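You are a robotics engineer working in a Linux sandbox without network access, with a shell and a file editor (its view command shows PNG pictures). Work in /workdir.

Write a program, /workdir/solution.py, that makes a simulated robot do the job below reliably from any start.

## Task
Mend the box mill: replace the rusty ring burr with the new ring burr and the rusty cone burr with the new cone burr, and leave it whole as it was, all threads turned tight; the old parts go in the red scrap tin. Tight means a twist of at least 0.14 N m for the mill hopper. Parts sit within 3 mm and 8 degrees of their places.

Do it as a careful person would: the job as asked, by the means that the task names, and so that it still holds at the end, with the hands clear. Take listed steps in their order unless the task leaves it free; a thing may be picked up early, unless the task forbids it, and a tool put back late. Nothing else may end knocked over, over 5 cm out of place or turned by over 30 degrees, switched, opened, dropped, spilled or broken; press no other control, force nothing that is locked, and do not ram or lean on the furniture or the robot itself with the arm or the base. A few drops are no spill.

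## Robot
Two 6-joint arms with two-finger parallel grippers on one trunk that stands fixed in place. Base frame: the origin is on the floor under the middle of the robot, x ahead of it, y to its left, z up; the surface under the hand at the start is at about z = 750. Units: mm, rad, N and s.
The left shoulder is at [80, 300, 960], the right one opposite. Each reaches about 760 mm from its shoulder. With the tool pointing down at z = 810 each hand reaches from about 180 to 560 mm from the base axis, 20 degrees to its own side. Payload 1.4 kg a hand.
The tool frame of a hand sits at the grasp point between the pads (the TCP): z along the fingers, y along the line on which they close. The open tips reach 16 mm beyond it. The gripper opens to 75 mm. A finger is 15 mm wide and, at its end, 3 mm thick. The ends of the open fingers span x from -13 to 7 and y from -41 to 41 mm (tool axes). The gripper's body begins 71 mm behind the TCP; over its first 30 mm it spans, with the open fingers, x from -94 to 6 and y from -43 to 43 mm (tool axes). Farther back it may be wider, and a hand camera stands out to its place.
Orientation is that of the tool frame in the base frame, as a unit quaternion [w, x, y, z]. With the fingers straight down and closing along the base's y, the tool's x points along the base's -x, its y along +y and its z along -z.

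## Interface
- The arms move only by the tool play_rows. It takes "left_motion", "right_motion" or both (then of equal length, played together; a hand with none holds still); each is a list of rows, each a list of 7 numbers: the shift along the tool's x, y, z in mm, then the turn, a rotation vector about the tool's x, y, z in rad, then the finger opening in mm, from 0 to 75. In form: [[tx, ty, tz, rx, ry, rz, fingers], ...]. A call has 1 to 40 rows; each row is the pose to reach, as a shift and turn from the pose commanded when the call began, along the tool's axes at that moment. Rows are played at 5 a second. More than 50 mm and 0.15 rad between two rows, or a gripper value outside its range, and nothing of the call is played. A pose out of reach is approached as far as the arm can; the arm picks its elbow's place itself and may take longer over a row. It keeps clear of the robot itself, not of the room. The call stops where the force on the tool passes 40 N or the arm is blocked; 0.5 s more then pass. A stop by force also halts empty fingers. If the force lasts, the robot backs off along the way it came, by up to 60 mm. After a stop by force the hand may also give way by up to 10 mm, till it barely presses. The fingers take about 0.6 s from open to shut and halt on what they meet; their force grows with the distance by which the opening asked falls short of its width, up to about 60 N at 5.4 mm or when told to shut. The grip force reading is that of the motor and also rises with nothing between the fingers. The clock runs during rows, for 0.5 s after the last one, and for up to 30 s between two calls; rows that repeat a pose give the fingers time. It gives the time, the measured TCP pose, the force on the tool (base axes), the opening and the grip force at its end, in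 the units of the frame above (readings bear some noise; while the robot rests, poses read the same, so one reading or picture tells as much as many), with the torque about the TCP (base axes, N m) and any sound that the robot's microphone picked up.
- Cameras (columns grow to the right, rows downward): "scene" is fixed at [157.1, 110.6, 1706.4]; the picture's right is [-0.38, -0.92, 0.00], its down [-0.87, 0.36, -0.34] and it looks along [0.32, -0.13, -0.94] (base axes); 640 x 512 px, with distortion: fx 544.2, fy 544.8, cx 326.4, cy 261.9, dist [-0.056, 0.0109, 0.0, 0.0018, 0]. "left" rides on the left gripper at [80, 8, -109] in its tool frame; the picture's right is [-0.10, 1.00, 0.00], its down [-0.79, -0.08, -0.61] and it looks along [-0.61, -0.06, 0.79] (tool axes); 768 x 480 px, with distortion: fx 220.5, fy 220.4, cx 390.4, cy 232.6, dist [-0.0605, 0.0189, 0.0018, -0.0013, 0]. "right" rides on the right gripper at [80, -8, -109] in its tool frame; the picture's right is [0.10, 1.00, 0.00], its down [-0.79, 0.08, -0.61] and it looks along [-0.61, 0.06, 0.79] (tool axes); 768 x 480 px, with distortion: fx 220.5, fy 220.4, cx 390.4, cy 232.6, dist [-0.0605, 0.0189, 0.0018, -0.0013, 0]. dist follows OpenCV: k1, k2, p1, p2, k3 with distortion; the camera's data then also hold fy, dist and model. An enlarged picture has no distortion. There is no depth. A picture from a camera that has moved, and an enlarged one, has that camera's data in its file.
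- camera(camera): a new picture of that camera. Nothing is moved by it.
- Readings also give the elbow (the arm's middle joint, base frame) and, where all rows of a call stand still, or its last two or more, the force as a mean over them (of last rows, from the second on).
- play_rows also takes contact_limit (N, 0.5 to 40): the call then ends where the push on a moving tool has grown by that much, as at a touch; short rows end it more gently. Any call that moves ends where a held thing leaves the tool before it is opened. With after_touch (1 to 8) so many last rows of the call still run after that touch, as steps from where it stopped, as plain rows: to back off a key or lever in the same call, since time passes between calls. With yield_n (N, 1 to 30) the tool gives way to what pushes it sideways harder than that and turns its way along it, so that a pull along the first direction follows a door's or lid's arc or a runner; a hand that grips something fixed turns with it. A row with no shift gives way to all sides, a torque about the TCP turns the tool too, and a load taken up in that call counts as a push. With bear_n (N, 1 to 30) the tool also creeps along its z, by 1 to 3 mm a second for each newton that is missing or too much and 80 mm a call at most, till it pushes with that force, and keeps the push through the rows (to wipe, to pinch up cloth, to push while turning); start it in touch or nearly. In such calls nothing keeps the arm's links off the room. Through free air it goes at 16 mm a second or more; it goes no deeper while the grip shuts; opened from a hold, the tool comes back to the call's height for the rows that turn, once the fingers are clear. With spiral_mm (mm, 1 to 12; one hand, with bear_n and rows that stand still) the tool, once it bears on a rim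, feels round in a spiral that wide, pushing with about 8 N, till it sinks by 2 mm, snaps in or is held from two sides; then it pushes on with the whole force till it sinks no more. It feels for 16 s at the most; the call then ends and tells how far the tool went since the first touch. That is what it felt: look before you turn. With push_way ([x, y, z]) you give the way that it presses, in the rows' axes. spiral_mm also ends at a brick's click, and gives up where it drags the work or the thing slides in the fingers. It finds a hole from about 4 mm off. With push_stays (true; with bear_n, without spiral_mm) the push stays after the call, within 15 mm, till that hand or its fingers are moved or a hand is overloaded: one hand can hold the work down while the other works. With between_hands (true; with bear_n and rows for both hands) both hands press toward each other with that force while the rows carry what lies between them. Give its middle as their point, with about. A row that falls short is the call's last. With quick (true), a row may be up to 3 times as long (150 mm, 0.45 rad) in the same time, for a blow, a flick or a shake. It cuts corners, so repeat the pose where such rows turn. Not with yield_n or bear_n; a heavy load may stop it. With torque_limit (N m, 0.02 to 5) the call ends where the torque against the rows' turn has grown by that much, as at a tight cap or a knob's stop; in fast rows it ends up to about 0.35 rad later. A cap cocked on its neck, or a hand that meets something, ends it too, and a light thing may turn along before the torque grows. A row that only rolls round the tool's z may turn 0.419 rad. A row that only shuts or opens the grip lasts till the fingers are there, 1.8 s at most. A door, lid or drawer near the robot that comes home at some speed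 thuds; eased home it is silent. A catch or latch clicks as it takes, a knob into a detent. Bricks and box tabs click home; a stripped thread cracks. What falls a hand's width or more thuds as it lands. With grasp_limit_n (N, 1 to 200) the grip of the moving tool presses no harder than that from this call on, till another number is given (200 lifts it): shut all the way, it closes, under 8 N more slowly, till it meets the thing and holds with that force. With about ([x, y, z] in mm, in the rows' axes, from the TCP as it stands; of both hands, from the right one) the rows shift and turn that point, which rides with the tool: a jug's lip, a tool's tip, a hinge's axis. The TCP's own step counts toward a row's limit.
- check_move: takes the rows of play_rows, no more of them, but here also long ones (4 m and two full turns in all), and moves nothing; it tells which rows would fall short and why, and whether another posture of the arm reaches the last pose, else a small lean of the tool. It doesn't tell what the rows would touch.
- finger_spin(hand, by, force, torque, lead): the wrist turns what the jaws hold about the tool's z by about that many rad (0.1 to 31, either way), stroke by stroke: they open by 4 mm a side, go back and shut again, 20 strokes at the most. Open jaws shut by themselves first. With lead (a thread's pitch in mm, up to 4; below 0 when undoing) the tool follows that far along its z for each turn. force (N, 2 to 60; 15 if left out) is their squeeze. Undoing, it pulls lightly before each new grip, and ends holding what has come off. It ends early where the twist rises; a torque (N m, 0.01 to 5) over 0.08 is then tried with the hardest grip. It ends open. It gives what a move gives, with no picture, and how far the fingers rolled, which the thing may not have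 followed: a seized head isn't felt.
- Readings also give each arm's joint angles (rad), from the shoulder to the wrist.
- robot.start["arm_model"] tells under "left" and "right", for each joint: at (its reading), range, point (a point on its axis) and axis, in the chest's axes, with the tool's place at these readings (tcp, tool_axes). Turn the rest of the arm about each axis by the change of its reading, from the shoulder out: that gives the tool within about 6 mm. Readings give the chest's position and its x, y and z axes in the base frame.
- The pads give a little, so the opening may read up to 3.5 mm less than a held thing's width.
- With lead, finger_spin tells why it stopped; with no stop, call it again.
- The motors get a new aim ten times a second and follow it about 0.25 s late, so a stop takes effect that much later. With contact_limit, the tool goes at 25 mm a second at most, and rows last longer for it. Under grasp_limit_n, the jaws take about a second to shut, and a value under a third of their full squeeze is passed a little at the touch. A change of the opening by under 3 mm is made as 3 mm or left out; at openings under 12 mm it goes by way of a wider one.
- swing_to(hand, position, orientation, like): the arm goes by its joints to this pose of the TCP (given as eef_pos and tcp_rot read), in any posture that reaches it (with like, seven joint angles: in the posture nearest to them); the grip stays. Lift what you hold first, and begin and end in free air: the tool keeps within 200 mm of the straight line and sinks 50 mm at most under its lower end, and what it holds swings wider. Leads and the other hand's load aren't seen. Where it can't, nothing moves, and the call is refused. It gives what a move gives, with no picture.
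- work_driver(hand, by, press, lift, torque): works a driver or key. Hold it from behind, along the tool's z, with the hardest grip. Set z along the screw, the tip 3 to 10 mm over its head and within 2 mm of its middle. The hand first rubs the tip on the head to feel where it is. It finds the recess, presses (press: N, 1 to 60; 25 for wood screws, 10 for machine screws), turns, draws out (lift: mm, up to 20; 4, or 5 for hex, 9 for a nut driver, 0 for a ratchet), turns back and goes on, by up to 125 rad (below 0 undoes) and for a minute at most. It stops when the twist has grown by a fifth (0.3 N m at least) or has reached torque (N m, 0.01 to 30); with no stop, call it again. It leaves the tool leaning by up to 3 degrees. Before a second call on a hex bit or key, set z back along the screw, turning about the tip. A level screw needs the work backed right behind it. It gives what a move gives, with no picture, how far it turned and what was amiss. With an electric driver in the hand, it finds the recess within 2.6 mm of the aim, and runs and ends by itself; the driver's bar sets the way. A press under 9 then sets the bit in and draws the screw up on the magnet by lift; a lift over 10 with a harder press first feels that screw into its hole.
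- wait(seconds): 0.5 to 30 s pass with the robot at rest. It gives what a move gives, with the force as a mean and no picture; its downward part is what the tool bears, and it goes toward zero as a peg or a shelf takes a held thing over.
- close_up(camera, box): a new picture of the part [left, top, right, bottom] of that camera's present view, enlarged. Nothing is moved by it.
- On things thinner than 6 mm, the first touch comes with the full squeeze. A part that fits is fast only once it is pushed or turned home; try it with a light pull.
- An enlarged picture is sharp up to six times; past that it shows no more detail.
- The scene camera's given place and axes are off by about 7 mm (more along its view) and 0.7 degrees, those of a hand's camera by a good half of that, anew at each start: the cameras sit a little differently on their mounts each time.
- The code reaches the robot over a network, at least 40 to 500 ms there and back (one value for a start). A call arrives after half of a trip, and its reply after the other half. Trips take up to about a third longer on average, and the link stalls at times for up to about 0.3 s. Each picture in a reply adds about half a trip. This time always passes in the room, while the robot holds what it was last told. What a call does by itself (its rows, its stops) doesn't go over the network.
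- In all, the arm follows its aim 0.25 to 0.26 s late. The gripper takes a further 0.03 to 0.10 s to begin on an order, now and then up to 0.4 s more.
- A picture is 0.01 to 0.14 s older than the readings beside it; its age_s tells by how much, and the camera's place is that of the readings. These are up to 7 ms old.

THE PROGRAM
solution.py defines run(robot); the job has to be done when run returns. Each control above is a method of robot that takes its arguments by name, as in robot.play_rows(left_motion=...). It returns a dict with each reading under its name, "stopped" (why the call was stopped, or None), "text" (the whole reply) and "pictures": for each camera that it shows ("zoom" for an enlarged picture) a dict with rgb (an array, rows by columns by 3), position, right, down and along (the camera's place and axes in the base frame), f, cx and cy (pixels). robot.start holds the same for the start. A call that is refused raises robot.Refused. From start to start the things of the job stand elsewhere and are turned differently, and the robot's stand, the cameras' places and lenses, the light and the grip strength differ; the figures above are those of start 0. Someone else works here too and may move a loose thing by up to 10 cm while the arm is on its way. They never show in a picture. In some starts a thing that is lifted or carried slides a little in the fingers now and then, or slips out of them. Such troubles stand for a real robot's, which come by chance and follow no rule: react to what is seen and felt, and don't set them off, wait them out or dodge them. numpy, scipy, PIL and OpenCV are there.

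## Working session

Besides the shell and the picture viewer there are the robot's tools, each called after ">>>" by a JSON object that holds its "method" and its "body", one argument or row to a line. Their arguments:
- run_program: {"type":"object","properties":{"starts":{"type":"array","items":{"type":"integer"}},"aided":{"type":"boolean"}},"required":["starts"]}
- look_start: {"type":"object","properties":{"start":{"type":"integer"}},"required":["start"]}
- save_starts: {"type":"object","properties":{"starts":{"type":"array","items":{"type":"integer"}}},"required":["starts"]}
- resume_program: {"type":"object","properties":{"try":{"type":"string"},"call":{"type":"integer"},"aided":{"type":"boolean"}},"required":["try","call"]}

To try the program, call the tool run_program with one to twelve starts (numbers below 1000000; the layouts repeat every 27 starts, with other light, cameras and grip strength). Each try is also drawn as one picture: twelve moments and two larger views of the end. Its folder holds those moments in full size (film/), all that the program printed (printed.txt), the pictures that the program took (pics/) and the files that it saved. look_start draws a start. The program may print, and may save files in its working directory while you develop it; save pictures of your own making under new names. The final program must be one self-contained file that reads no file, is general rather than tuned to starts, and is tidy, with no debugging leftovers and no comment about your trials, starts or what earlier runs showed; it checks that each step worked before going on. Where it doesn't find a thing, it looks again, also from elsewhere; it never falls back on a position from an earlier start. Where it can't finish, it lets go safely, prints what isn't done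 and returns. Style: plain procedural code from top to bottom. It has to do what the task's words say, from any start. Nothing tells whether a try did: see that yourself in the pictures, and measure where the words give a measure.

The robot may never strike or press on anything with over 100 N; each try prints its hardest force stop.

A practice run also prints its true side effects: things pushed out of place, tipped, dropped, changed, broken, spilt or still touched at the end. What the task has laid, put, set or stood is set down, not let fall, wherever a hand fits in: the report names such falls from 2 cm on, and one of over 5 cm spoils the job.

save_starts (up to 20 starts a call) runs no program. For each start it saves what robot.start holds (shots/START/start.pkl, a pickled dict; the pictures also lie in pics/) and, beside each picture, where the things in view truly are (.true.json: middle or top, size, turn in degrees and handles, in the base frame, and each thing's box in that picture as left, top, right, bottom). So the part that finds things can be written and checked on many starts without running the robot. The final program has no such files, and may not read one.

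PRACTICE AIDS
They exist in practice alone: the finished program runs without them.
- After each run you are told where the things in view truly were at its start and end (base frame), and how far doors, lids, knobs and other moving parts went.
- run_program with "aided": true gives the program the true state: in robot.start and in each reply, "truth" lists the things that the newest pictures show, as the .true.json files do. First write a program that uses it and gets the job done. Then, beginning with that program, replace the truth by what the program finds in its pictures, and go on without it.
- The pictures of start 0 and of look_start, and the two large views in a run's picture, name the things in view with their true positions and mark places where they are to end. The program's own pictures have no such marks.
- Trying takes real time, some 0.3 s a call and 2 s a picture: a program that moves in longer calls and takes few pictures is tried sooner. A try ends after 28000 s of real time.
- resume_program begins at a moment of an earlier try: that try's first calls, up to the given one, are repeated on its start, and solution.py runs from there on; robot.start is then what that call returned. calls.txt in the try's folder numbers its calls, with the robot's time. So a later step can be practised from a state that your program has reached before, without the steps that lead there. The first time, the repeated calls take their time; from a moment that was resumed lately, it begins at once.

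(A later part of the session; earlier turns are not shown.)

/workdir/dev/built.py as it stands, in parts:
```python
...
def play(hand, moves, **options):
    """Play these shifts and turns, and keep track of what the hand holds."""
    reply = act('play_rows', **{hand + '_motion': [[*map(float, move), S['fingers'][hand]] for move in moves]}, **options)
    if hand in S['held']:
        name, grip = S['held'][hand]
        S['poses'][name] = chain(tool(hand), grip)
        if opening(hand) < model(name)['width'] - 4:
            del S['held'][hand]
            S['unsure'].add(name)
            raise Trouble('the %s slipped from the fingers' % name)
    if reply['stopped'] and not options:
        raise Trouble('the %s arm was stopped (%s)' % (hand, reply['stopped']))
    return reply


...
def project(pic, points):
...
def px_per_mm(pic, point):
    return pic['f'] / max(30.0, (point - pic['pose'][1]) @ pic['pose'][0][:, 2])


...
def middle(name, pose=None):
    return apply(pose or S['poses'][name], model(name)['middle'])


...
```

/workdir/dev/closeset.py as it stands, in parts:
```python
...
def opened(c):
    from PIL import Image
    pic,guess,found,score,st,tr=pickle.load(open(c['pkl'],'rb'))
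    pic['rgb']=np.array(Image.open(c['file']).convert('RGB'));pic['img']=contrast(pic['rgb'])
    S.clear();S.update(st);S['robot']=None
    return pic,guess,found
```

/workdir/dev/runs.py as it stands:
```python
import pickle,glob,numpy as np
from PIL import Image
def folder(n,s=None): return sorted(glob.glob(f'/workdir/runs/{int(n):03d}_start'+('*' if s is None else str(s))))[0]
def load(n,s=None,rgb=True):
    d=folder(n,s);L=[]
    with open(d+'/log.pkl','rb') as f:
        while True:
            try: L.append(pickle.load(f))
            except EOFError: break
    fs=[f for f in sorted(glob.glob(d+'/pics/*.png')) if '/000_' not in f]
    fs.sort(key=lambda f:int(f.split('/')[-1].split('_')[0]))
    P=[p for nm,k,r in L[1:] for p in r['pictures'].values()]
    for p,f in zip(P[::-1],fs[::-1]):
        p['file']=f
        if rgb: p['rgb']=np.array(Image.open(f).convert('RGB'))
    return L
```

```bash
cd /workdir; cat src/j_run.py; cat dev/core.py dev/harness.py dev/sol_dev.py dev/sol_drop.py dev/build.py dev/ed.py
```

```text
# ---------------------------------------------------------------- the job

def begin(robot):
    S.clear()
    S.update(robot=robot, now=robot.start, busy='left', heard='', thread=0, held={}, poses={}, calibrated=[],
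             unsure={*BIG, 'new ring', 'new cone'}, views={}, mount={}, offsets={}, fingers={})
    S['mount score'] = dict.fromkeys(SIDE, 0.4)
    for hand in SIDE:
        S['offsets'][hand], S['fingers'][hand] = np.zeros(6), 75.0
        S['views'][hand] = as_picture(robot.start['pictures'][hand])
        S['mount'][hand] = chain(inverse(tool(hand)), S['views'][hand]['pose'])


def get_ready():
    """Calibrate the hand that works on the mill and the one that fetches the spares."""
    S['worker'] = nearest_hand(middle('mill'), SIDE)
    for name in ('mill', 'board'):
        hand = nearest_hand(middle(name), SIDE)
        if hand not in S['calibrated']:
            calibrate(hand, name)
    inspect('tin')
    S['poses'].update({'new ring': S['poses']['board'], 'new cone': S['poses']['board']})


def study_mill():
    """Note the parts in the mill, and which way its crank points."""
    hand = S['worker']
    look_at(hand, apply(S['poses']['mill'], 130 * Z), 110)
    sight(hand, 'mill', 20)
    hub = chain(S['poses']['mill'], shifted(IDENTITY, MODELS['crank']['home'] * Z))
    pic = close_up(hand, hub[1], 90, BIG)
    guesses = [(hub[0] @ rot(yaw * DEG * Z), hub[1]) for yaw in range(0, 360, 3)]
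    score, pose = match(pic, crank_edges, guesses, 3, 0.8, (1.5, (0.5, 0.5, 3)))
    dbg_fit('study', 'crank', pic, score, hub, pose)
    if score < MODELS['crank']['sure']:
        raise Trouble('the crank is not to be seen')
    S['crank turn'] = rot(heading(in_mill(pose)[0][:, 0]) * Z)
    S['poses']['crank'] = hub[0] @ S['crank turn'], hub[1]
    for name in ('rusty ring', 'rusty cone'):
        S['poses'][name] = chain(S['poses']['mill'], shifted(IDENTITY, model(name)['home'] * Z))
    note_thread(0)


def remove_hopper():
    if S['thread'] < THREAD:
        unscrew_hopper()
    bring('hopper', 'table')


def fit_hopper():
    if S['thread'] <= -np.pi:
        remove_hopper()
    if S['thread'] >= THREAD:
        bring('hopper', 'mill')
    tighten_hopper()


def withdraw():
    """After a mishap: open fingers that hold no load, and go straight up until all is clear."""
    hand = S['busy']
    if hand not in S['held'] and not S['fingers'][hand]:
        set_fingers(hand, min(opening(hand) + 22, 75))
    height = tool(hand)[1][2] + HOVER
    if 'mill' in S['poses'] and norm(in_mill(tool(hand))[1][:2]) < 70:
        height = TABLE + ALOFT + HOVER
    if tool(hand)[1][2] < TABLE + ALOFT + HOVER - 10:
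        goal = raised(hand, tool(hand), height)
        glide(hand, goal, 10)
        settle(hand, goal, 3)


def persist(step, *arguments):
    """Try a step until it has worked, or too often; tells which."""
    for attempt in range(6):
        try:
            if attempt:
                withdraw()
            survey()
            step(*arguments)
            return True
        except Trouble as trouble:
            print('Trouble:', trouble)
    return False


def unload():
    """Set down on the table whatever is still held."""
    withdraw()
    for hand, (name, _) in list(S['held'].items()):
        _, _, goal, pose = plan(name, 'table')
        set_down(hand, name, pose, goal)


def unload_here():
    """Lower whatever is still held until it touches, and let go."""
    for hand, (name, _) in list(S['held'].items()):
        fall = apply(S['poses'][name], model(name)['corners'])[:, 2].min() - TABLE + 3
        follow(hand, line(tool(hand), shifted(tool(hand), -fall * Z), 5), contact_limit=10)
        let_go(hand, name)


def stand_back():
    travel(S['busy'], parked(S['busy']))


JOB = (('find the things', get_ready),
       ('find the crank', study_mill),
       ('set the new ring burr ready', bring, 'new ring', 'table'),
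       ('set the new cone burr ready', bring, 'new cone', 'table'),
       ('take the crank off', bring, 'crank', 'table'),
       ('take the hopper off', remove_hopper),
       ('put the rusty cone burr in the tin', bring, 'rusty cone', 'tin'),
       ('put the rusty ring burr in the tin', bring, 'rusty ring', 'tin'),
       ('fit the new ring burr', bring, 'new ring', 'mill'),
       ('fit the new cone burr', bring, 'new cone', 'mill'),
       ('screw the hopper on tight', fit_hopper),
       ('push the crank on', bring, 'crank', 'mill'))


def run(robot):
    begin(robot)
    for done, (_, *step) in enumerate(JOB):
        dbg('=====', _, S['now']['time_s'])
        if not persist(*step):
            print('Not done:', '; '.join(what for what, *_ in JOB[done:]))
            break
    else:
        print('The mill is mended and the old burrs are in the tin.')
    S['unsure'].clear()
    if S['held'] and not persist(unload):
        persist(unload_here)
    persist(stand_back)
import glob as _g,os as _o,time as _t
for _f in sorted(_g.glob('/workdir/src/*.py')):
    if not _o.path.basename(_f).startswith('z'): exec(compile(open(_f).read(),_f,'exec'))
np.set_printoptions(precision=2,suppress=True,linewidth=220)
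SAVE=[True]
def draw(pic,shape,pose,img=None,col=(0,255,0)):
    im=np.ascontiguousarray(pic['rgb']).copy() if img is None else img
    for u,v in outline(pic,shape,pose)[1]: cv2.circle(im,(int(u*16),int(v*16)),14,col,-1,cv2.LINE_AA,4)
    return im
def _n(): return getattr(S['robot'],'n',0)
def dbg(*a):
    print('[%d]'%_n(),*[np.round(x,2) if isinstance(x,(float,np.floating,np.ndarray)) else x for x in a])
    if a[0]=='=====' and SAVE[0]: keep('s%03d'%_n())
TRUE={'mill':'box mill','tin':'red scrap tin','board':'spares board','crank':'mill crank','hopper':'mill hopper'}
def true(name): return getattr(S['robot'],'truth',{}).get(TRUE.get(name,name+' burr'))
def dbg_fit(tag,name,pic,score,guess,found):
    dbg(' ',tag,name,score,'moved',np.round(gap(guess,found)*[1,1,1,57.3,57.3,57.3],1),'at',np.round(found[1],1))
    if SAVE[0]:
        import pickle
        _o.makedirs('fits',exist_ok=True);f='fits/%03d_%s_%s'%(_n(),tag,name.replace(' ','_'))
        cv2.imwrite(f+'.jpg',draw(pic,model(name)['edges'],found)[...,::-1])
        pickle.dump(({k:v for k,v in pic.items() if k not in('img','rgb')},guess,found,score,{k:v for k,v in S.items() if k not in('robot','now','views')},dict(getattr(S['robot'],'truth',{}))),open(f+'.pkl','wb'))
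def dbg_truth(tag,hand,name):
    P=S['poses'][name];t=true(name);r=S['now'];o=''
    if 'mill' in S['poses'] and norm(in_mill(P)[1][:2])<20:
        a=bearing(hand,P[1]);d=rot(-a*Z)@S['poses']['mill'][0]@in_mill(P)[1];o='in mill %s lean %.1f'%(np.round(d,1),lean(in_mill(P))/DEG)
        m=true('mill');o+=' | mill %s y%s'%(m['centre'],m['yaw']) if m else ''
    else: o='middle %s lean %.0f'%(np.round(middle(name),1),lean(P)/DEG)
    if t: o+=' | true %s y%s t%s'%(t['centre'],t['yaw'],t['tilt'])
    dbg('   ',tag,name,o,'F',r.get(hand+'_contact_force'),'w',opening(hand))
def dbg_plan(name,cost,hand,grip,goal,pose):
    f=lambda T:'%s tilt %.0f q %s'%(np.round(T[1]),np.arccos(min(1,-T[0][2,2]))/DEG,np.round(joints_for(hand,T)[2:],2))
    dbg('PLAN',name,hand,'->',goal,cost,'slant %.0f'%(np.arccos(-grip[0][2,2])/DEG),'| from',f(chain(S['poses'][name],inverse(grip))),'| to',f(chain(pose,inverse(grip))),'lean %.0f'%(lean(pose)/DEG))
def keep(name):
    import pickle
    _o.makedirs('states',exist_ok=True);pickle.dump({k:v for k,v in S.items() if k not in('robot','now','views')}|{'views':{h:{k:(np.zeros(v.shape,np.uint8) if k=='rgb' else v) for k,v in p.items() if k!='img'} for h,p in S['views'].items()}},open('states/'+name+'.pkl','wb'))
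def restore(robot,path):
    import pickle
    S.clear();S.update(pickle.load(open(path,'rb')));S['robot']=robot;S['now']=robot.start
import pickle,sys,time,numpy as np
np.set_printoptions(precision=2,suppress=True,linewidth=200)
class Logged:
    def __init__(s,robot,quiet=True):
        s.r=robot;s.start=robot.start;s.Refused=robot.Refused;s.n=0
        s.f=open('log.pkl','wb');pickle.dump(('start',{},robot.start),s.f);s.truth={}
        s.note(robot.start)
        if quiet: sys.stdout=open('out.txt','w',buffering=1)
    def note(s,r):
        for t in r.get('truth',[]):
            if 'centre' in t: s.truth[t['name']]=t
    def __getattr__(s,name):
        def f(**k):
            s.n+=1
            r=getattr(s.r,name)(**k);s.note(r)
            r2=dict(r);r2['pictures']={c:{a:b for a,b in p.items() if a!='rgb'} for c,p in r.get('pictures',{}).items()}
            pickle.dump((name,k,r2),s.f);s.f.flush()
            ex=[l for l in r['text'].split('\n') if not l.startswith(('left_','right_','chest','time_s','left joints','right joints','taken','truth')) and 'an f, cx' not in l]
            if ex and name!='check_move': print(f'   [{s.n}] {name}>',' | '.join(ex)[:400])
            return r
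        return f
import sys; sys.path.insert(0,'/workdir/dev')
import core
from harness import Logged
def run(robot): core.run(Logged(robot))
# practice only: lets parts fall on purpose, to exercise the recovery
import sys; sys.path.insert(0,'/workdir/dev')
import numpy as np, core
from core import S
from harness import Logged
CHANCE={'new ring':.35,'new cone':.35,'crank':.85,'hopper':.6,'rusty cone':.85,'rusty ring':.85}
def run(robot):
    rng=np.random.default_rng(int(robot.start['pictures']['left']['rgb'].sum()));play=core.play;due={};seen=set()
    def hooked(hand,moves,**o):
        if hand in S['held'] and not o:
            name=S['held'][hand][0];key=(name,S.get('step'))
            if key not in seen:
                seen.add(key);p=CHANCE[name] if len([k for k in seen if k[0]==name])==1 else .25
                if rng.random()<p: due[name]=S['now']['time_s']+rng.uniform(.4,7)
            if name in due and S['now']['time_s']+.2*len(moves)+.5>due[name]:
                i=int(np.clip((due.pop(name)-S['now']['time_s'])/.2,0,len(moves)-1));w=min(75.,core.opening(hand)+14)
                rows=[[*map(float,m),0.] for m in moves[:i]]+[[*map(float,moves[min(i+k,len(moves)-1)]),w] for k in range(3)]
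                core.act('play_rows',**{hand+'_motion':rows});core.dbg('FORCED DROP',name,core.tool(hand)[1])
                core.act('wait',seconds=1.)
                try: return play(hand,np.zeros((2,6)))
                finally: t=core.true(name) or {};core.dbg('   fell',name,t.get('centre'),t.get('tilt'))
        return play(hand,moves,**o)
    core.play=hooked;persist=core.persist
    def p2(*a): S['step']=S['robot'].n;return persist(*a)
    core.persist=p2
    core.run(Logged(robot))
import ast,glob,re,sys,collections
out=[]
for f in sorted(glob.glob('/workdir/src/*.py')):
    src=open(f).read();L=src.rstrip('\n').split('\n');kill=set()
    def isdbg(n): return isinstance(n,ast.Expr) and isinstance(n.value,ast.Call) and getattr(n.value.func,'id','').startswith('dbg')
    for n in ast.walk(ast.parse(src)):
        if isdbg(n) or isinstance(n,ast.If) and all(map(isdbg,n.body)) and not n.orelse: kill|=set(range(n.lineno-1,n.end_lineno))
    out.append('\n'.join(l for i,l in enumerate(L) if i not in kill).strip('\n'))
s='\n\n\n'.join(out)+'\n'
assert 'dbg' not in s
t=ast.parse(s);open('/workdir/dev/built.py','w').write(s)
loads=collections.Counter(n.id for n in ast.walk(t) if isinstance(n,ast.Name) and isinstance(n.ctx,ast.Load))
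for n in t.body:
    names=[n.name] if isinstance(n,(ast.FunctionDef,ast.ClassDef)) else [x.id for x in ast.walk(n) if isinstance(x,ast.Name) and isinstance(x.ctx,ast.Store)] if isinstance(n,ast.Assign) else []
    for k in names:
        if not loads[k] and k not in('run','_'): print('unused',k)
    if isinstance(n,ast.FunctionDef):
        ld={x.id for x in ast.walk(n) if isinstance(x,ast.Name) and isinstance(x.ctx,ast.Load)}
        for k in {x.id for x in ast.walk(n) if isinstance(x,ast.Name) and isinstance(x.ctx,ast.Store)}|{a.arg for a in n.args.args}:
            if k not in ld and k!='_': print('unused local',n.name,k)
print(len(s.split('\n')),'lines; longest',max(map(len,s.split('\n'))),'; >130:',sum(len(l)>130 for l in s.split('\n')))
if 'go' in sys.argv: open('/workdir/solution.py','w').write(s)
def sub(p,a,b,new):
    p='/workdir/src/'+p;s=open(p).read();i=s.index(a);j=s.index(b,i) if b else len(s)
    open(p,'w').write(s[:i]+new+s[j:])
def rep(p,a,new):
    p='/workdir/src/'+p;s=open(p).read();assert s.count(a)==1,(a,s.count(a));open(p,'w').write(s.replace(a,new))
A,B,C,D,E_,F,G,H,I,J='a_head.py b_arm.py c_edges.py d_fit.py e_state.py f_room.py g_see.py h_plan.py i_work.py j_run.py'.split()
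```

```bash
cd /workdir; cat dev/fake.py; cat /tmp/t2.py; cat dev/searchset.py dev/evalsearch.py dev/closeset.py; cat /tmp/c1.py /tmp/c2.py
```

```text
import sys,time,io,contextlib; sys.path.insert(0,'/workdir/dev')
import core
from core import *
from layouts import layout
SAVE[0]=False
class Fake:
    Refused=KeyError
    def __init__(s,k,cone_turn=0):
        T,st=layout(k);s.n=0;s.t=0;s.T=T
        if 'red scrap tin' not in T: T['red scrap tin']=dict(centre=[500,110,764],yaw=30)
        tp=lambda n:(rot(T[n]['yaw']*DEG*Z),np.array([*T[n]['centre'][:2],750.]))
        s.P={'mill':tp('box mill'),'tin':tp('red scrap tin'),'board':tp('spares board')}
        for n,z in(('rusty ring',85),('rusty cone',85),('hopper',85),('crank',141)): s.P[n]=shifted(s.P['mill'],z*Z)
        for n in('new ring','new cone'):
            t=T[n+' burr'];c=np.array(t['centre'],float);tilt=t['tilt']*DEG
            if t['tilt']==0: s.P[n]=np.eye(3),np.array([c[0],c[1],766.]);continue
            if t['tilt']<60:
                l=apply(inverse(s.P['board']),c);k_=int(abs(l[1])-45>abs(l[0])-70);yaw=heading(s.P['board'][0][:,k_]*np.sign(l[k_]))
            else: yaw=bearing('right',c)+cone_turn*DEG;tilt=(96.3 if n=='new cone' else 90)*DEG
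            s.P[n]=resting(n,rot(yaw*Z)@rot(tilt*Y),np.array([c[0],c[1],750.]))
        s.q={h:np.delete(np.array(st[h+'_joint angles']),2) for h in SIDE};s.w={h:75. for h in SIDE};s.held={};s.thread=0
        s.start={**st,**s.reply()};s.worst={}
    def reply(s,**k):
        r=dict(stopped=None,time_s=round(s.t,1))
        for h in SIDE: r.update({h+'_joint angles':np.insert(s.q[h],2,0),h+'_eef_pos':forward(h,s.q[h])[1],h+'_grip_width':s.w[h]})
        return {**r,**k}
    def play_rows(s,**k):
        s.n+=1;h='left' if 'left_motion' in k else 'right';rows=np.array(k[h+'_motion']);T0=last=forward(h,s.q[h]);s.t+=.2*len(rows)+.9;out={}
        assert len(rows)<=40
        for r in rows:
            T=chain(T0,(rot(r[3:6]),r[:3]));g=gap(last,T);assert norm(g[:3])<=50 and norm(g[3:])<=.15,g
            if s.held.get(h,[0])[0]=='hopper' and 85<=s.P['hopper'][1][2]-750<89.5 and abs(g[5])>.01 and r[6]==0:
                if s.thread+g[5]<0: out['stopped']='torque';break
                s.thread=min(s.thread+g[5],THREAD)
            last=T;q=joints_for(h,T);assert slack(q)>-.1,q;s.q[h]=q
            if h in s.held: s.P[s.held[h][0]]=chain(T,s.held[h][1])
            b=s.T.get('shallow washing basket')
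            if b:
                B=arm_balls(h,T,hand_balls(s.w[h]));d=(distances(placed(faces([block((-193,193),(-140,140),(0,70))]),(rot(b['yaw']*DEG*Z),np.array([*b['centre'][:2],750.]))),B[:,:3])[0]-B[:,3]).min()
                s.worst['basket']=min(s.worst.get('basket',1e9),round(d))
        w=rows[-1,6]
        if w==0 and h not in s.held:
            n=min((n for n in s.P if n not in BIG and abs(model(n)['gape']-s.w[h])<3),key=lambda n:min(norm(apply(s.P[n],hh*Z)-apply(last,d*Z)) for hh,d in model(n)['holds']))
            s.held[h]=n,chain(inverse(last),s.P[n]);s.w[h]=model(n)['width']
        elif w>0:
            if h in s.held:
                n,_=s.held.pop(h);P=s.P[n]
                if norm((P[1]-s.P['mill'][1])[:2])<10: s.P[n]=P[0],s.P['mill'][1]+Z*(85+s.thread/np.pi if n=='hopper' else model(n)['home'])
                else:
                    tilt=min(model(n)['tilts'],key=lambda t:abs(t*DEG-lean(P)))*DEG
                    s.P[n]=resting(n,rot((tilt-lean(P))*unit(np.cross(Z,P[0][:,2])))@P[0],middle(n,P)*[1,1,0]+(750+4*(outside('tin',P[1])<0))*Z)
            s.w[h]=w
        if k.get('bear_n',0)>20: out['heard']='snap'
        return s.reply(**out)
    def camera(s,camera): s.n+=1;return dict(pictures=s.start['pictures'])
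def R(): return S['robot']
def pic(): R().n+=1;R().t+=.6;R().pics=getattr(R(),'pics',0)+1
def f_measure(hand,name,*a,**k):
    pic();P=R().P[name]
    if name not in BIG and name!='crank' and name in S['poses']: P=between(S['poses'][name][0][:,2],P[0][:,2])@S['poses'][name][0],P[1]
    return np.float64(.9),P
core.measure=core.measure_roughly=f_measure
core.see_held=lambda hand:pic()
core.measure_mount=lambda hand:S['mount score'].update({hand:.8})
core.spot=lambda hand,wide,name:note(name,R().P[name]) if hand=='right' else None
core.candidates=lambda name,pics,centre:[(np.float64(.8),R().P[name])]
core.close_up=lambda *a,**k:pic()
core.match=lambda *a,**k:(.9,R().P['crank'])
core.dbg_fit=lambda *a:None
if __name__=='__main__':
    for a in sys.argv[2:]:
        k,turn=(list(map(int,a.split(':')))+[0])[:2];r=Fake(k,turn);t0=time.time();buf=io.StringIO()
        with contextlib.redirect_stdout(buf):
            try: core.run(r)
            except Exception:
                import traceback;traceback.print_exc(file=sys.stdout)
        L=buf.getvalue().split('\n');open(f'/tmp/fake_{a}.txt','w').write(buf.getvalue())
        print('#####',a,'calls',r.n,'pics',getattr(r,'pics',0),'t %.0f'%r.t,'cpu %.0f'%(time.time()-t0),r.worst,'plans',sum('PLAN' in l for l in L),flush=True)
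        if sys.argv[1]=='v': print(buf.getvalue())
        else:
            for l in L:
                if re_ok:=any(w in l for w in(('PLAN','stroke') if sys.argv[1]=='p' else ())+('Trouble','Not done','Error','File')): print('  ',l[:230],flush=True)
import sys; sys.path.insert(0,'/workdir/dev')
import fake,core,sol_drop,io,contextlib,numpy as np
fake.Fake.wait=lambda s,seconds:s.reply()
class L:
    def __new__(c,r): return r
sol_drop.Logged=L
old=fake.Fake.play_rows
def pr(s,**k):
    h='left' if 'left_motion' in k else 'right'
    try: return old(s,**k)
    except ValueError: s.w[h]=0;return s.reply()
fake.Fake.play_rows=pr
r=fake.Fake(0);buf=io.StringIO()
with contextlib.redirect_stdout(buf):
    try: sol_drop.run(r)
    except Exception:
        import traceback;traceback.print_exc(file=sys.stdout)
print('\n'.join(l[:150] for l in buf.getvalue().split('\n') if any(w in l for w in('DROP','fell','Trouble','Not done','mended','Error','File'))))
"""collect the pictures of all search rounds, with state and truth"""
import sys,glob,re,pickle,os
sys.path.insert(0,'/workdir/dev')
import core;from core import *
from runs import load
def rounds(n,s):
    d=f'/workdir/runs/{n:03d}_start{s}';L=load(n,s,rgb=False);txt=open(d+'/out.txt').read();out=[]
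    fits=sorted((int(os.path.basename(f).split('_')[0]),f) for f in glob.glob(d+'/fits/*.pkl'))
    shift=0
    for m in re.finditer(r'^\[(\d+)\]   candidates (new ring|new cone|rusty ring|rusty cone|hopper|crank)',txt,re.M):
        k=int(m[1]);name=m[2]
        nxt=[f for i,f in fits if i>k]
        if not nxt: continue
        st=pickle.load(open(nxt[0],'rb'));idx=[i for i in range(min(k,len(L)-1),0,-1) if L[i][0]=='close_up'][:3][::-1]
        shots=[]
        for i in idx:
            now=next(L[j][2] for j in range(i,-1,-1) if 'left_eef_pos' in L[j][2])
            shots.append((L[i][1]['camera'],{a:b for a,b in now.items() if a not in('pictures','truth','text')},L[i][2]['pictures']['zoom']))
        out.append(dict(tag=f'{n}/{s}/{k}',name=name,state=st[4],truth=st[5].get(TRUE.get(name,name+' burr')),shots=shots))
    return out
def setup(c):
    from PIL import Image
    S.clear();S.update(pickle.loads(pickle.dumps(c['state'])));S['robot']=None;pics=[]
    for hand,now,p in c['shots']:
        S['now']=now;pics.append(mounted(hand,as_picture(dict(p,rgb=np.array(Image.open(p['file']).convert('RGB')))),[c['name']]))
    # the point where the optical axes cross the table
    pts=[]
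    for p in pics:
        h,w=p['rgb'].shape[:2];ray=p['pose'][0]@[(w/2-p['cx'])/p['f'],(h/2-p['cy'])/p['fy'],1];pts.append(p['pose'][1]+ray*(TABLE+20-p['pose'][1][2])/ray[2])
    return pics,np.median(pts,0)*[1,1,0]+TABLE*Z
if __name__=='__main__':
    C=[]
    for d in sorted(glob.glob('/workdir/runs/0*_start*')):
        n,s=map(int,re.findall(r'\d+',os.path.basename(d)))
        if n>=24 and os.path.exists(d+'/out.txt'): C+=rounds(n,s)
    pickle.dump(C,open('/workdir/dev/searchset.pkl','wb'))
    for c in C: print(c['tag'],c['name'],c['truth'] and (c['truth']['centre'],c['truth']['tilt']),setup(c)[1].round())
import sys,time;sys.path.insert(0,'/workdir/dev')
from searchset import *
C=pickle.load(open('/workdir/dev/searchset.pkl','rb'))
def one(c):
    pics,centre=setup(c);S['unsure'].add(c['name']);t=time.process_time()
    R=candidates(c['name'],pics,centre);t=time.process_time()-t
    tc=np.array(c['truth']['centre']);f=lambda r:'%.2f/%.2f %s t%.0f'%(r[0],r[2] if len(r)>2 else 0,middle(c['name'],r[1]).round(),lean(r[1])/DEG)
    near=lambda r:norm((middle(c['name'],r[1])-tc))<25
    good=[r for r in R if near(r) and abs(lean(r[1])/DEG-c['truth']['tilt'])<15];flip=[r for r in R if near(r) and not any(r is g for g in good)];bad=[r for r in R if not near(r)]
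    return ' | '.join([c['tag']+' '+c['name']+' t%d %.0fs'%(c['truth']['tilt'],t)]+[f(g[0]) if g else '-' for g in(good,flip,bad)])
if __name__=='__main__':
    from multiprocessing import Pool
    for l in Pool(2).imap(one,[c for c in C if any(a in c['tag']+' '+c['name'] for a in sys.argv[1:] or [''])]): print(l,flush=True)
"""all close-ups of parts, labelled true/false by the truth"""
import sys,glob,re,pickle,os
sys.path.insert(0,'/workdir/dev')
import core;from core import *
from runs import load
if __name__=='__main__':
    out=[]
    for d in sorted(glob.glob('/workdir/runs/0*_start*')):
        n,s=map(int,re.findall(r'\d+',os.path.basename(d)))
        if n<24 or not os.path.exists(d+'/log.pkl'): continue
        L=load(n,s,rgb=False)
        for f in sorted(glob.glob(d+'/fits/*_measure_*.pkl')+glob.glob(d+'/fits/*_held_*.pkl')):
            k,tag,name=os.path.basename(f)[:-4].split('_',2);name=name.replace('_',' ');k=int(k)
            if name in BIG: continue
            pic,guess,found,score,st,tr=pickle.load(open(f,'rb'));t=tr.get(TRUE.get(name,name+' burr'))
            if not t: continue
            p=next(p for i in range(min(k,len(L)-1),0,-1) for p in L[i][2]['pictures'].values() if abs(p['f']-pic['f'])<1e-6 and abs(p['cx']-pic['cx'])<1e-6)
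            dist=norm(middle(name,found)-t['centre']);dt=abs(lean(found)/DEG-t['tilt'])
            twin={'new':'rusty','rusty':'new'}.get(name.split()[0]);tw=twin and tr.get(twin+' '+name.split()[1]+' burr')
            lab='true' if dist<30 and dt<14 else 'twin' if tw and norm(middle(name,found)-tw['centre'])<30 and abs(lean(found)/DEG-tw['tilt'])<14 else 'false'
            out.append(dict(tag=f'{n}/{s}/{k}',kind=tag,name=name,pkl=f,file=p['file'],label=lab,score=score,tilt=t['tilt'],unsure=name in st['unsure']))
    pickle.dump(out,open('/workdir/dev/closeset.pkl','wb'))
    import collections;print(sorted(collections.Counter((c['name'],c['kind'],c['label']) for c in out).items()))
def opened(c):
    from PIL import Image
    pic,guess,found,score,st,tr=pickle.load(open(c['pkl'],'rb'))
    pic['rgb']=np.array(Image.open(c['file']).convert('RGB'));pic['img']=contrast(pic['rgb'])
    S.clear();S.update(st);S['robot']=None
    return pic,guess,found
import sys,time;sys.path.insert(0,'/workdir/dev')
from searchset import *
from mont import mont
C=pickle.load(open('/workdir/dev/searchset.pkl','rb'))
def corners(pic,centre,mm):
    k=min(1,1.0/px_per_mm(pic,centre)/mm)
    small=cv2.resize(pic['img'],None,fx=k,fy=k,interpolation=cv2.INTER_AREA)
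    gx,gy=cv2.Sobel(small,-1,1,0)/8,cv2.Sobel(small,-1,0,1)/8
    w=1/(np.sqrt((gx**2+gy**2).sum(2))+8)**2
    a,b,c=[cv2.GaussianBlur((u*v).sum(2)*w,(0,0),7/mm) for u,v in((gx,gx),(gx,gy),(gy,gy))]
    return np.sqrt(((a+c)/2-np.sqrt(((a-c)/2)**2+b*b)).clip(0)),k
def one(c):
    pics,centre=setup(c);name=c['name'];S['unsure'].add(name);tc=np.array(c['truth']['centre'])
    if norm((tc-centre)[:2])>175 or tc[2]>800: return
    g=np.dstack([*np.mgrid[-180:181:5,-180:181:5],np.zeros((73,73))])+centre
    maps=[corners(p,centre,1.0) for p in pics];best_=0
    for h in (10,22,34):
        P=g+h*Z;V=[];W=[]
        for p,(m,k) in zip(pics,maps):
            V.append(sample(m,(project(p,P.reshape(-1,3))*k).reshape(73,73,2)));W.append(seen(p,P.reshape(-1,3)).reshape(73,73))
        V=np.array(V);W=np.array(W)
        e=np.exp((np.log(V+.01)*W).sum(0)/W.sum(0).clip(1))*(W.sum(0)/3)**.5
        best_=np.maximum(best_,e)
    e=best_.astype(np.float32);pk=[];E=e.copy()
    for i in range(40):
        j=np.unravel_index(E.argmax(),E.shape);pk.append((E[j],g[j]));E[np.linalg.norm(g-g[j],axis=2)<25]=0
    r=[i for i,(v,p) in enumerate(pk) if norm((p-tc)[:2])<(45 if name=='crank' else 28)]
    return '%-10s %-10s t%-3d rank %s val %.2f | top %s'%(c['tag'],name,c['truth']['tilt'],r[:1],pk[r[0]][0] if r else 0,np.round([v for v,_ in pk[:25:4]],2)),e
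from multiprocessing import Pool
R=[r for r in Pool(2).map(one,C) if r]
for l,_ in R: print(l)
pickle.dump(R,open('/tmp/c1.pkl','wb'))
import sys;sys.path.insert(0,'/workdir/dev')
from closeset import *
C=[c for c in pickle.load(open('/workdir/dev/closeset.pkl','rb')) if c['kind']=='measure' and c['score']>.3]
def one(c):
    pic,guess,found=opened(c);name=c['name'];sh=model(name)['edges']
    edges=sh(apply(inverse(found),pic['pose'][1]));ok=seen(pic,apply(found,edges[:,:3]));edges=edges[ok]
    if len(edges)<5: return None
    P,uv,nr=outline(pic,sh,found);sc=px_per_mm(pic,P.mean(0));fs=np.linalg.norm(project(pic,P+.1*edges[:,3:]@found[0].T)-uv,axis=1)/.1/sc
    way,w=nearest_edges(pic,uv,nr,max(1.3,.21*sc),2.5*sc);miss=2.5*way/max(1.3,.21*sc);g=w/(1+(miss/2)**4)
    # spacing of each point in the picture
    D=np.linalg.norm(uv[:,None]-uv,axis=2)/sc;dens=np.exp(-.5*(D/1.5)**2).sum(1);L=1/dens
    vis=min(1,ok.mean()/.5)
    a=np.arctan2(*(uv-uv.mean(0)).T);sec=[(g*L*np.cos(a-k*np.pi/4).clip(0)**4).sum()/((L*np.cos(a-k*np.pi/4).clip(0)**4).sum()+1e-6) for k in range(8)]
    b=np.arctan2(*nr.T);ori=[(g*L*np.cos(b-k*np.pi/8)**8).sum()/((L*np.cos(b-k*np.pi/8)**8).sum()+1e-6) for k in range(8)]
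    return [c['score'],vis*g.mean(),vis*(g*L).sum()/L.sum(),vis*min(sec),vis*min(ori),vis*(g*(fs>.5)).sum()/(fs>.5).sum(),ok.mean()]
from multiprocessing import Pool
R=Pool(2).map(one,C);pickle.dump((C,R),open('/tmp/c2.pkl','wb'))
print('score, again, bylength, minsector, minorient, unshortened, visible')
for name in('new ring','rusty ring','new cone','rusty cone','hopper','crank'):
    for lab in('true','false'):
        v=np.array([r for c,r in zip(C,R) if r and c['name']==name and c['label']==lab])
        if len(v): print('%-10s %-5s %3d'%(name,lab,len(v)),*(['min',v.min(0),'p10',np.percentile(v,10,axis=0),'med',np.median(v,0)] if lab=='true' else ['max',v.max(0),'p90',np.percentile(v,90,axis=0),'med',np.median(v,0)]))
```

```bash
cd /workdir; for d in runs/02[2-8]_start*; do f=$d/out.txt; [ -f $f ] || continue; echo "$(basename $d) $(grep -cE 'FORCED' $f) forced | $(grep -E 'Trouble|Not done|mended' $f | sed 's/Trouble: //; s/from the fingers//; s/The mill is mended.*/OK/' | cut -c1-44 | tr '\n' ';' | cut -c1-200)"; done | grep -v '^028'
```

```text
023_start0 0 forced | 
023_start2 0 forced | the views of the board do not agree;the views of the board do not agree;the views of the board do not agree;the views of the board do not agree;the views of the board do not agree;the views of the boa
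023_start6 0 forced | the views of the board do not agree;the views of the board do not agree;the views of the board do not agree;the views of the board do not agree;the views of the board do not agree;the views of the boa
024_start0 0 forced | the tin is not where it was;the mill is not where it was;OK;
024_start2 0 forced | the robot refused a move (34 is not a number;the robot refused a move (34 is not a number;the robot refused a move (34 is not a number;the robot refused a move (34 is not a number;the robot refused a 
024_start6 0 forced | the views of the board do not agree;something is in the way of the new cone;OK;
025_start13 0 forced | the tin is not where it was;
025_start2 0 forced | the left arm finds no clear way;the rusty ring is not where it was;a pose is out of reach;a pose is out of reach;a pose is out of reach;a pose is out of reach;the rusty ring slipped ;
025_start3 0 forced | the tin is not where it was;the mill is not where it was;the left arm finds no clear way;a pose is out of reach;a pose is out of reach;a pose is out of reach;a pose is out of reach;a pose is out of re
026_start31 0 forced | the new ring does not go in;the hopper is not where it was;the hopper does not go in;the hopper does not go in;the hopper does not go in;the hopper does not go in;the hopper does not go in;Not done: s
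026_start35 0 forced | the views of the board do not agree;the hopper slipped ;no hand can move the hopper;no hand can move the hopper;no hand can move the hopper;no hand can move the hopper;no hand can move the hopper;Not 
026_start42 0 forced | the views of the board do not agree;the tin is not where it was;the new ring slipped ;no hand can move the new ring;no hand can move the new ring;no hand can move the new ring;no hand can move the new
026_start45 0 forced | the hopper slipped ;OK;
026_start49 0 forced | the new ring is not where it was;the new ring is not where it was;OK;
026_start50 0 forced | the views of the board do not agree;the hopper is not where it was;the hopper does not go in;the hopper does not go in;the hopper does not go in;the hopper does not go in;the hopper does not go in;Not
027_start55 0 forced | 
027_start57 0 forced | the views of the mill do not agree;
027_start61 0 forced | the views of the board do not agree;
027_start63 0 forced | 
027_start64 0 forced | the views of the board do not agree;
027_start65 0 forced | the views of the board do not agree;
027_start66 0 forced | 
027_start68 0 forced | the views of the board do not agree;
027_start70 0 forced | the views of the board do not agree;the tin is not where it was;
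027_start71 0 forced | the views of the board do not agree;
027_start73 0 forced | 
027_start74 0 forced | the views of the board do not agree;
```

```bash
cd /workdir; time python3 /tmp/c2.py
```

```text
score, again, bylength, minsector, minorient, unshortened, visible
new ring   true  120 min [0.39 0.39 0.35 0.05 0.32 0.4  0.79] p10 [0.57 0.62 0.59 0.36 0.51 0.61 0.96] med [0.77 0.77 0.76 0.66 0.72 0.77 1.  ]
new ring   false   1 max [0.55 0.55 0.39 0.01 0.   0.49 0.94] p90 [0.55 0.55 0.39 0.01 0.   0.49 0.94] med [0.55 0.55 0.39 0.01 0.   0.49 0.94]
rusty ring true   19 min [0.66 0.66 0.65 0.53 0.56 0.66 0.8 ] p10 [0.68 0.68 0.66 0.54 0.59 0.68 0.81] med [0.72 0.72 0.7  0.6  0.65 0.72 0.97]
rusty ring false   1 max [0.38 0.37 0.18 0.02 0.04 0.32 0.91] p90 [0.38 0.37 0.18 0.02 0.04 0.32 0.91] med [0.38 0.37 0.18 0.02 0.04 0.32 0.91]
new cone   true  106 min [0.43 0.43 0.33 0.05 0.16 0.47 0.73] p10 [0.57 0.57 0.51 0.13 0.4  0.58 0.98] med [0.73 0.73 0.63 0.32 0.53 0.75 1.  ]
new cone   false   8 max [0.68 0.64 0.46 0.05 0.36 0.57 1.  ] p90 [0.65 0.62 0.42 0.04 0.22 0.56 1.  ] med [0.51 0.39 0.32 0.02 0.06 0.39 0.71]
rusty cone true   18 min [0.63 0.63 0.59 0.29 0.51 0.62 0.71] p10 [0.69 0.69 0.61 0.32 0.53 0.69 0.74] med [0.74 0.74 0.68 0.4  0.58 0.75 1.  ]
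rusty cone false  29 max [0.71 0.87 0.85 0.53 0.3  0.85 1.  ] p90 [0.63 0.63 0.45 0.22 0.24 0.54 1.  ] med [0.48 0.44 0.34 0.12 0.17 0.4  0.98]
hopper     true   49 min [0.59 0.53 0.57 0.2  0.45 0.51 0.98] p10 [0.76 0.75 0.74 0.5  0.65 0.73 0.99] med [0.87 0.86 0.85 0.72 0.8  0.86 1.  ]
hopper     false  12 max [0.94 0.85 0.86 0.79 0.82 0.85 1.  ] p90 [0.86 0.82 0.85 0.79 0.81 0.81 1.  ] med [0.81 0.71 0.77 0.55 0.7  0.72 1.  ]
crank      true  190 min [0.69 0.69 0.69 0.34 0.63 0.72 0.52] p10 [0.83 0.83 0.82 0.65 0.72 0.82 0.91] med [0.87 0.87 0.87 0.79 0.8  0.87 0.98]
real	0m17.313s
user	0m28.032s
sys	0m3.644s
```

```bash
cd /workdir; for s in 61 68; do echo == $s; grep -vE 'play_rows>|close_up>' runs/028_start$s/out.txt | tail -22 | cut -c1-260; done
```

```text
== 61
[128]   held new cone 0.8 moved [-0.4 -0.4 -1.3 -2.   2.6  0.2] at [321.7 118.9 803.5]
[128] PLAN new cone right -> side 2.23 slant 97 | from [301. 103. 815.] tilt 3 q [0.56 1.36 1.52 0.35] | to [ 355. -185.  777.] tilt 10 q [ 1.73  0.82  1.61 -0.38] lean 86
[128] travel right [ 355.48 -185.2   816.84] rise 25 margin 30 rows 11
[130]   held new cone 0.77 moved [ 0.   0.  -0.1 -0.1  0.1  0. ] at [ 373.6 -164.   803.9]
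[134]     down new cone middle [ 361.2 -180.7  764. ] lean 86 | true [371.0, -173.0, 761.0] y-32.0 t87 F [0.1, 0.0, 1.0] w 13.3
[137]   measure new cone 0.6 moved [-0.4 -1.3  2.4  0.6 -0.4 -0.5] at [ 370.4 -168.3  764.1]
[137]     left new cone middle [ 359.5 -181.2  762.1] lean 97 | true [369.0, -175.0, 759.0] y-57.0 t97 F [-3.6, -1.4, 0.6] w 36.3
[137] PLAN new cone right -> table 3.76 slant 50 | from [ 346. -197.  771.] tilt 47 q [ 2.73 -0.61  1.03 -0.52] | to [298. -36. 792.] tilt 32 q [ 1.34  1.17  1.93 -0.72] lean 18
[137] travel right [ 346.18 -196.78  810.7 ] rise 0 margin 6 rows 12
[139]   measure new cone 0.61 moved [ 0.3 -0.9 -0.4  0.9 -0.8  0. ] at [ 370.7 -169.2  763.8]
[141]     shut new cone middle [ 359.8 -182.1  761.3] lean 98 | true [370.0, -175.0, 759.0] y-57.0 t97 F [0.2, -0.6, 1.0] w 13.3
[144]   held new cone 0.74 moved [ 0.2  0.1 -0.8 -0.4  0.5 -0.5] at [ 370.1 -169.5  801.8]
[144] PLAN new cone right -> table 2.25 slant 49 | from [ 346. -197.  809.] tilt 48 q [ 2.72 -0.4   1.01 -0.52] | to [298. -35. 791.] tilt 31 q [ 1.35  1.17  1.92 -0.73] lean 18
Trouble: the right arm finds no clear way
[145] PLAN new cone right -> table 2.25 slant 49 | from [ 346. -197.  848.] tilt 48 q [ 2.65 -0.16  1.01 -0.52] | to [298. -35. 791.] tilt 31 q [ 1.35  1.17  1.92 -0.73] lean 18
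[145] travel right [298.02 -34.8  830.93] rise 0 margin 14 rows 19
[147]   held new cone 0.9 moved [-0.4 -0.6  0.3 -1.1  0.6  0.3] at [300.7 -32.5 799. ]
[149]     down new cone middle [301.1 -40.6 773.7] lean 18 | true [307.0, -34.0, 769.0] y87.0 t18 F [-1.5, -3.5, 2.6] w 13.1
[152]   measure new cone 0.82 moved [-1.4  6.4  5.2  0.3 -0.5  0. ] at [298.6 -33.6 755.2]
[152]     left new cone middle [298.5 -33.6 772.2] lean 1 | true [305.0, -28.0, 767.0] y88.0 t0 F [0.6, 0.3, -0.8] w 36.3
[152] ===== take the crank off 313.7
[152] PLAN crank left -> table 2.37 slant 15 | from [444. 238. 912.] tilt 15 q [ 1.59  0.92  1.46 -0.41] | to [389. 369. 771.] tilt 15 q [2.13 0.29 1.62 0.2 ] lean 0
== 68
[422]   measure new cone 0.02 moved [-20.5 -21.7  -3.1  -0.1   1.3  -0. ] at [300.2 -19.6 753. ]
Trouble: the new cone is not where it was
[424] travel left [323.68  39.08 915.34] rise 0 margin 30 rows 9
[426] travel left [283.61   4.02 915.34] rise 0 margin 30 rows 16
[428] travel left [296.24  30.02 915.34] rise 0 margin 30 rows 10
[430]   candidates new cone [  0.39 174.08  10.95 752.82 118.31] [  0.36 422.44 138.68 757.53 103.18] [  0.34 185.08   4.25 756.82 108.83]
[430] travel left [183.64  16.23 892.39] rise 0 margin 30 rows 9
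[432]   measure new cone 0.68 moved [ -5.1  -8.5   1.4   0.  -17.2   1.6] at [154.    3.1 762.3]
[432] PLAN new cone left -> table 4.42 slant 70 | from [188.   3. 769.] tilt 31 q [1.61 1.01 1.21 0.73] | to [317. -12. 788.] tilt 52 q [ 2.44 -0.6   1.26 -0.34] lean 18
[432] travel left [211.98   2.26 809.5 ] rise 0 margin 30 rows 18
[434]   measure new cone 0.41 moved [ -0.4 -14.5  -3.   -0.1  -5.8   0.1] at [153.6 -11.4 759.3]
[434] travel left [210.7  -12.18 809.94] rise 0 margin 30 rows 4
[436]   measure new cone 0.36 moved [ -2.1 -27.5   2.8   0.1  -2.1   1.4] at [151.5 -38.9 762.2]
Trouble: the new cone is not where it was
[437] travel left [ 314.5   439.03 1000.  ] rise 150 margin 14 rows 21
[438] travel right [176.44   1.31 917.71] rise 0 margin 30 rows 23
[441] travel right [170.97 -44.18 915.34] rise 0 margin 30 rows 7
[444]   candidates new cone [  0.52 156.31  41.71 758.36 101.09] [  0.52 160.28 -99.42 760.91  99.22] [  0.51 155.09 103.35 758.96 101.26]
[444] travel right [169.66  49.14 897.52] rise 0 margin 30 rows 7
[446]   measure new cone 0.64 moved [-2.6  8.7  2.9  0.3 -4.8  1.2] at [137.   50.2 764.5]
[446] PLAN new cone left -> table 3.37 slant 55 | from [173.  52. 772.] tilt 41 q [1.76 1.03 1.12 0.61] | to [317. -12. 789.] tilt 45 q [ 2.33 -0.35  1.31 -0.37] lean 10
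[446] travel right [ 314.5  -439.03 1000.  ] rise 0 margin 30 rows 24
```

```bash
cd /workdir; cat dev/mont.py; cat > /tmp/c3.py <<'EOF'
import sys;sys.path.insert(0,'/workdir/dev')
from closeset import *
from mont import mont
C=[c for c in pickle.load(open('/workdir/dev/closeset.pkl','rb')) if c['kind']=='measure' and c['score']>.4 and c['label'] in('true','twin') and c['name'].split()[-1] in('ring','cone')]
import collections;print(collections.Counter((c['name'],c['label']) for c in C))
rng=np.random.default_rng(1);ims=[]
for name in('rusty ring','new ring','rusty cone','new cone'):
    cc=[c for c in C if c['name']==name and c['label']=='true']
    for i in rng.choice(len(cc),6,replace=False):
        pic,g,f=opened(cc[i]);u,v=project(pic,middle(name,f))[0];r=int(28*px_per_mm(pic,middle(name,f)))
        im=cv2.getRectSubPix(pic['rgb'],(2*r,2*r),(float(u),float(v)));ims.append(cv2.resize(im,(260,260),interpolation=cv2.INTER_AREA))
cv2.imwrite('/workdir/v.png',np.vstack([np.hstack(ims[i:i+6]) for i in range(0,24,6)])[...,::-1])
EOF
python3 /tmp/c3.py
```

```text
import sys,glob,numpy as np
from PIL import Image
def mont(ims,out='/workdir/v.png',cols=3,w=640):
    L=[]
    for im in ims:
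        if isinstance(im,str): im=Image.open(im).convert('RGB')
        else: im=Image.fromarray(np.ascontiguousarray(im))
        L.append(im.resize((w,int(round(im.height*w/im.width))),Image.LANCZOS))
    h=max(i.height for i in L);rows=(len(L)+cols-1)//cols
    M=Image.new('RGB',(w*min(cols,len(L)),h*rows))
    for i,im in enumerate(L): M.paste(im,(w*(i%cols),h*(i//cols)))
    M.save(out)
if __name__=='__main__':
    run=sorted(glob.glob(f'/workdir/runs/{int(sys.argv[1]):03d}_*'))[0]
    fs=[f for f in sorted(glob.glob(run+'/pics/*.png')) if '/000_' not in f]
    idx=eval(sys.argv[2]) if len(sys.argv)>2 else range(len(fs))
    print(len(fs))
    mont([fs[i] for i in idx],cols=int(sys.argv[3]) if len(sys.argv)>3 else 3,w=int(sys.argv[4]) if len(sys.argv)>4 else 640)
Counter({('new ring', 'true'): 119, ('new cone', 'true'): 106, ('rusty ring', 'true'): 19, ('rusty cone', 'true'): 18, ('rusty cone', 'twin'): 6})
```

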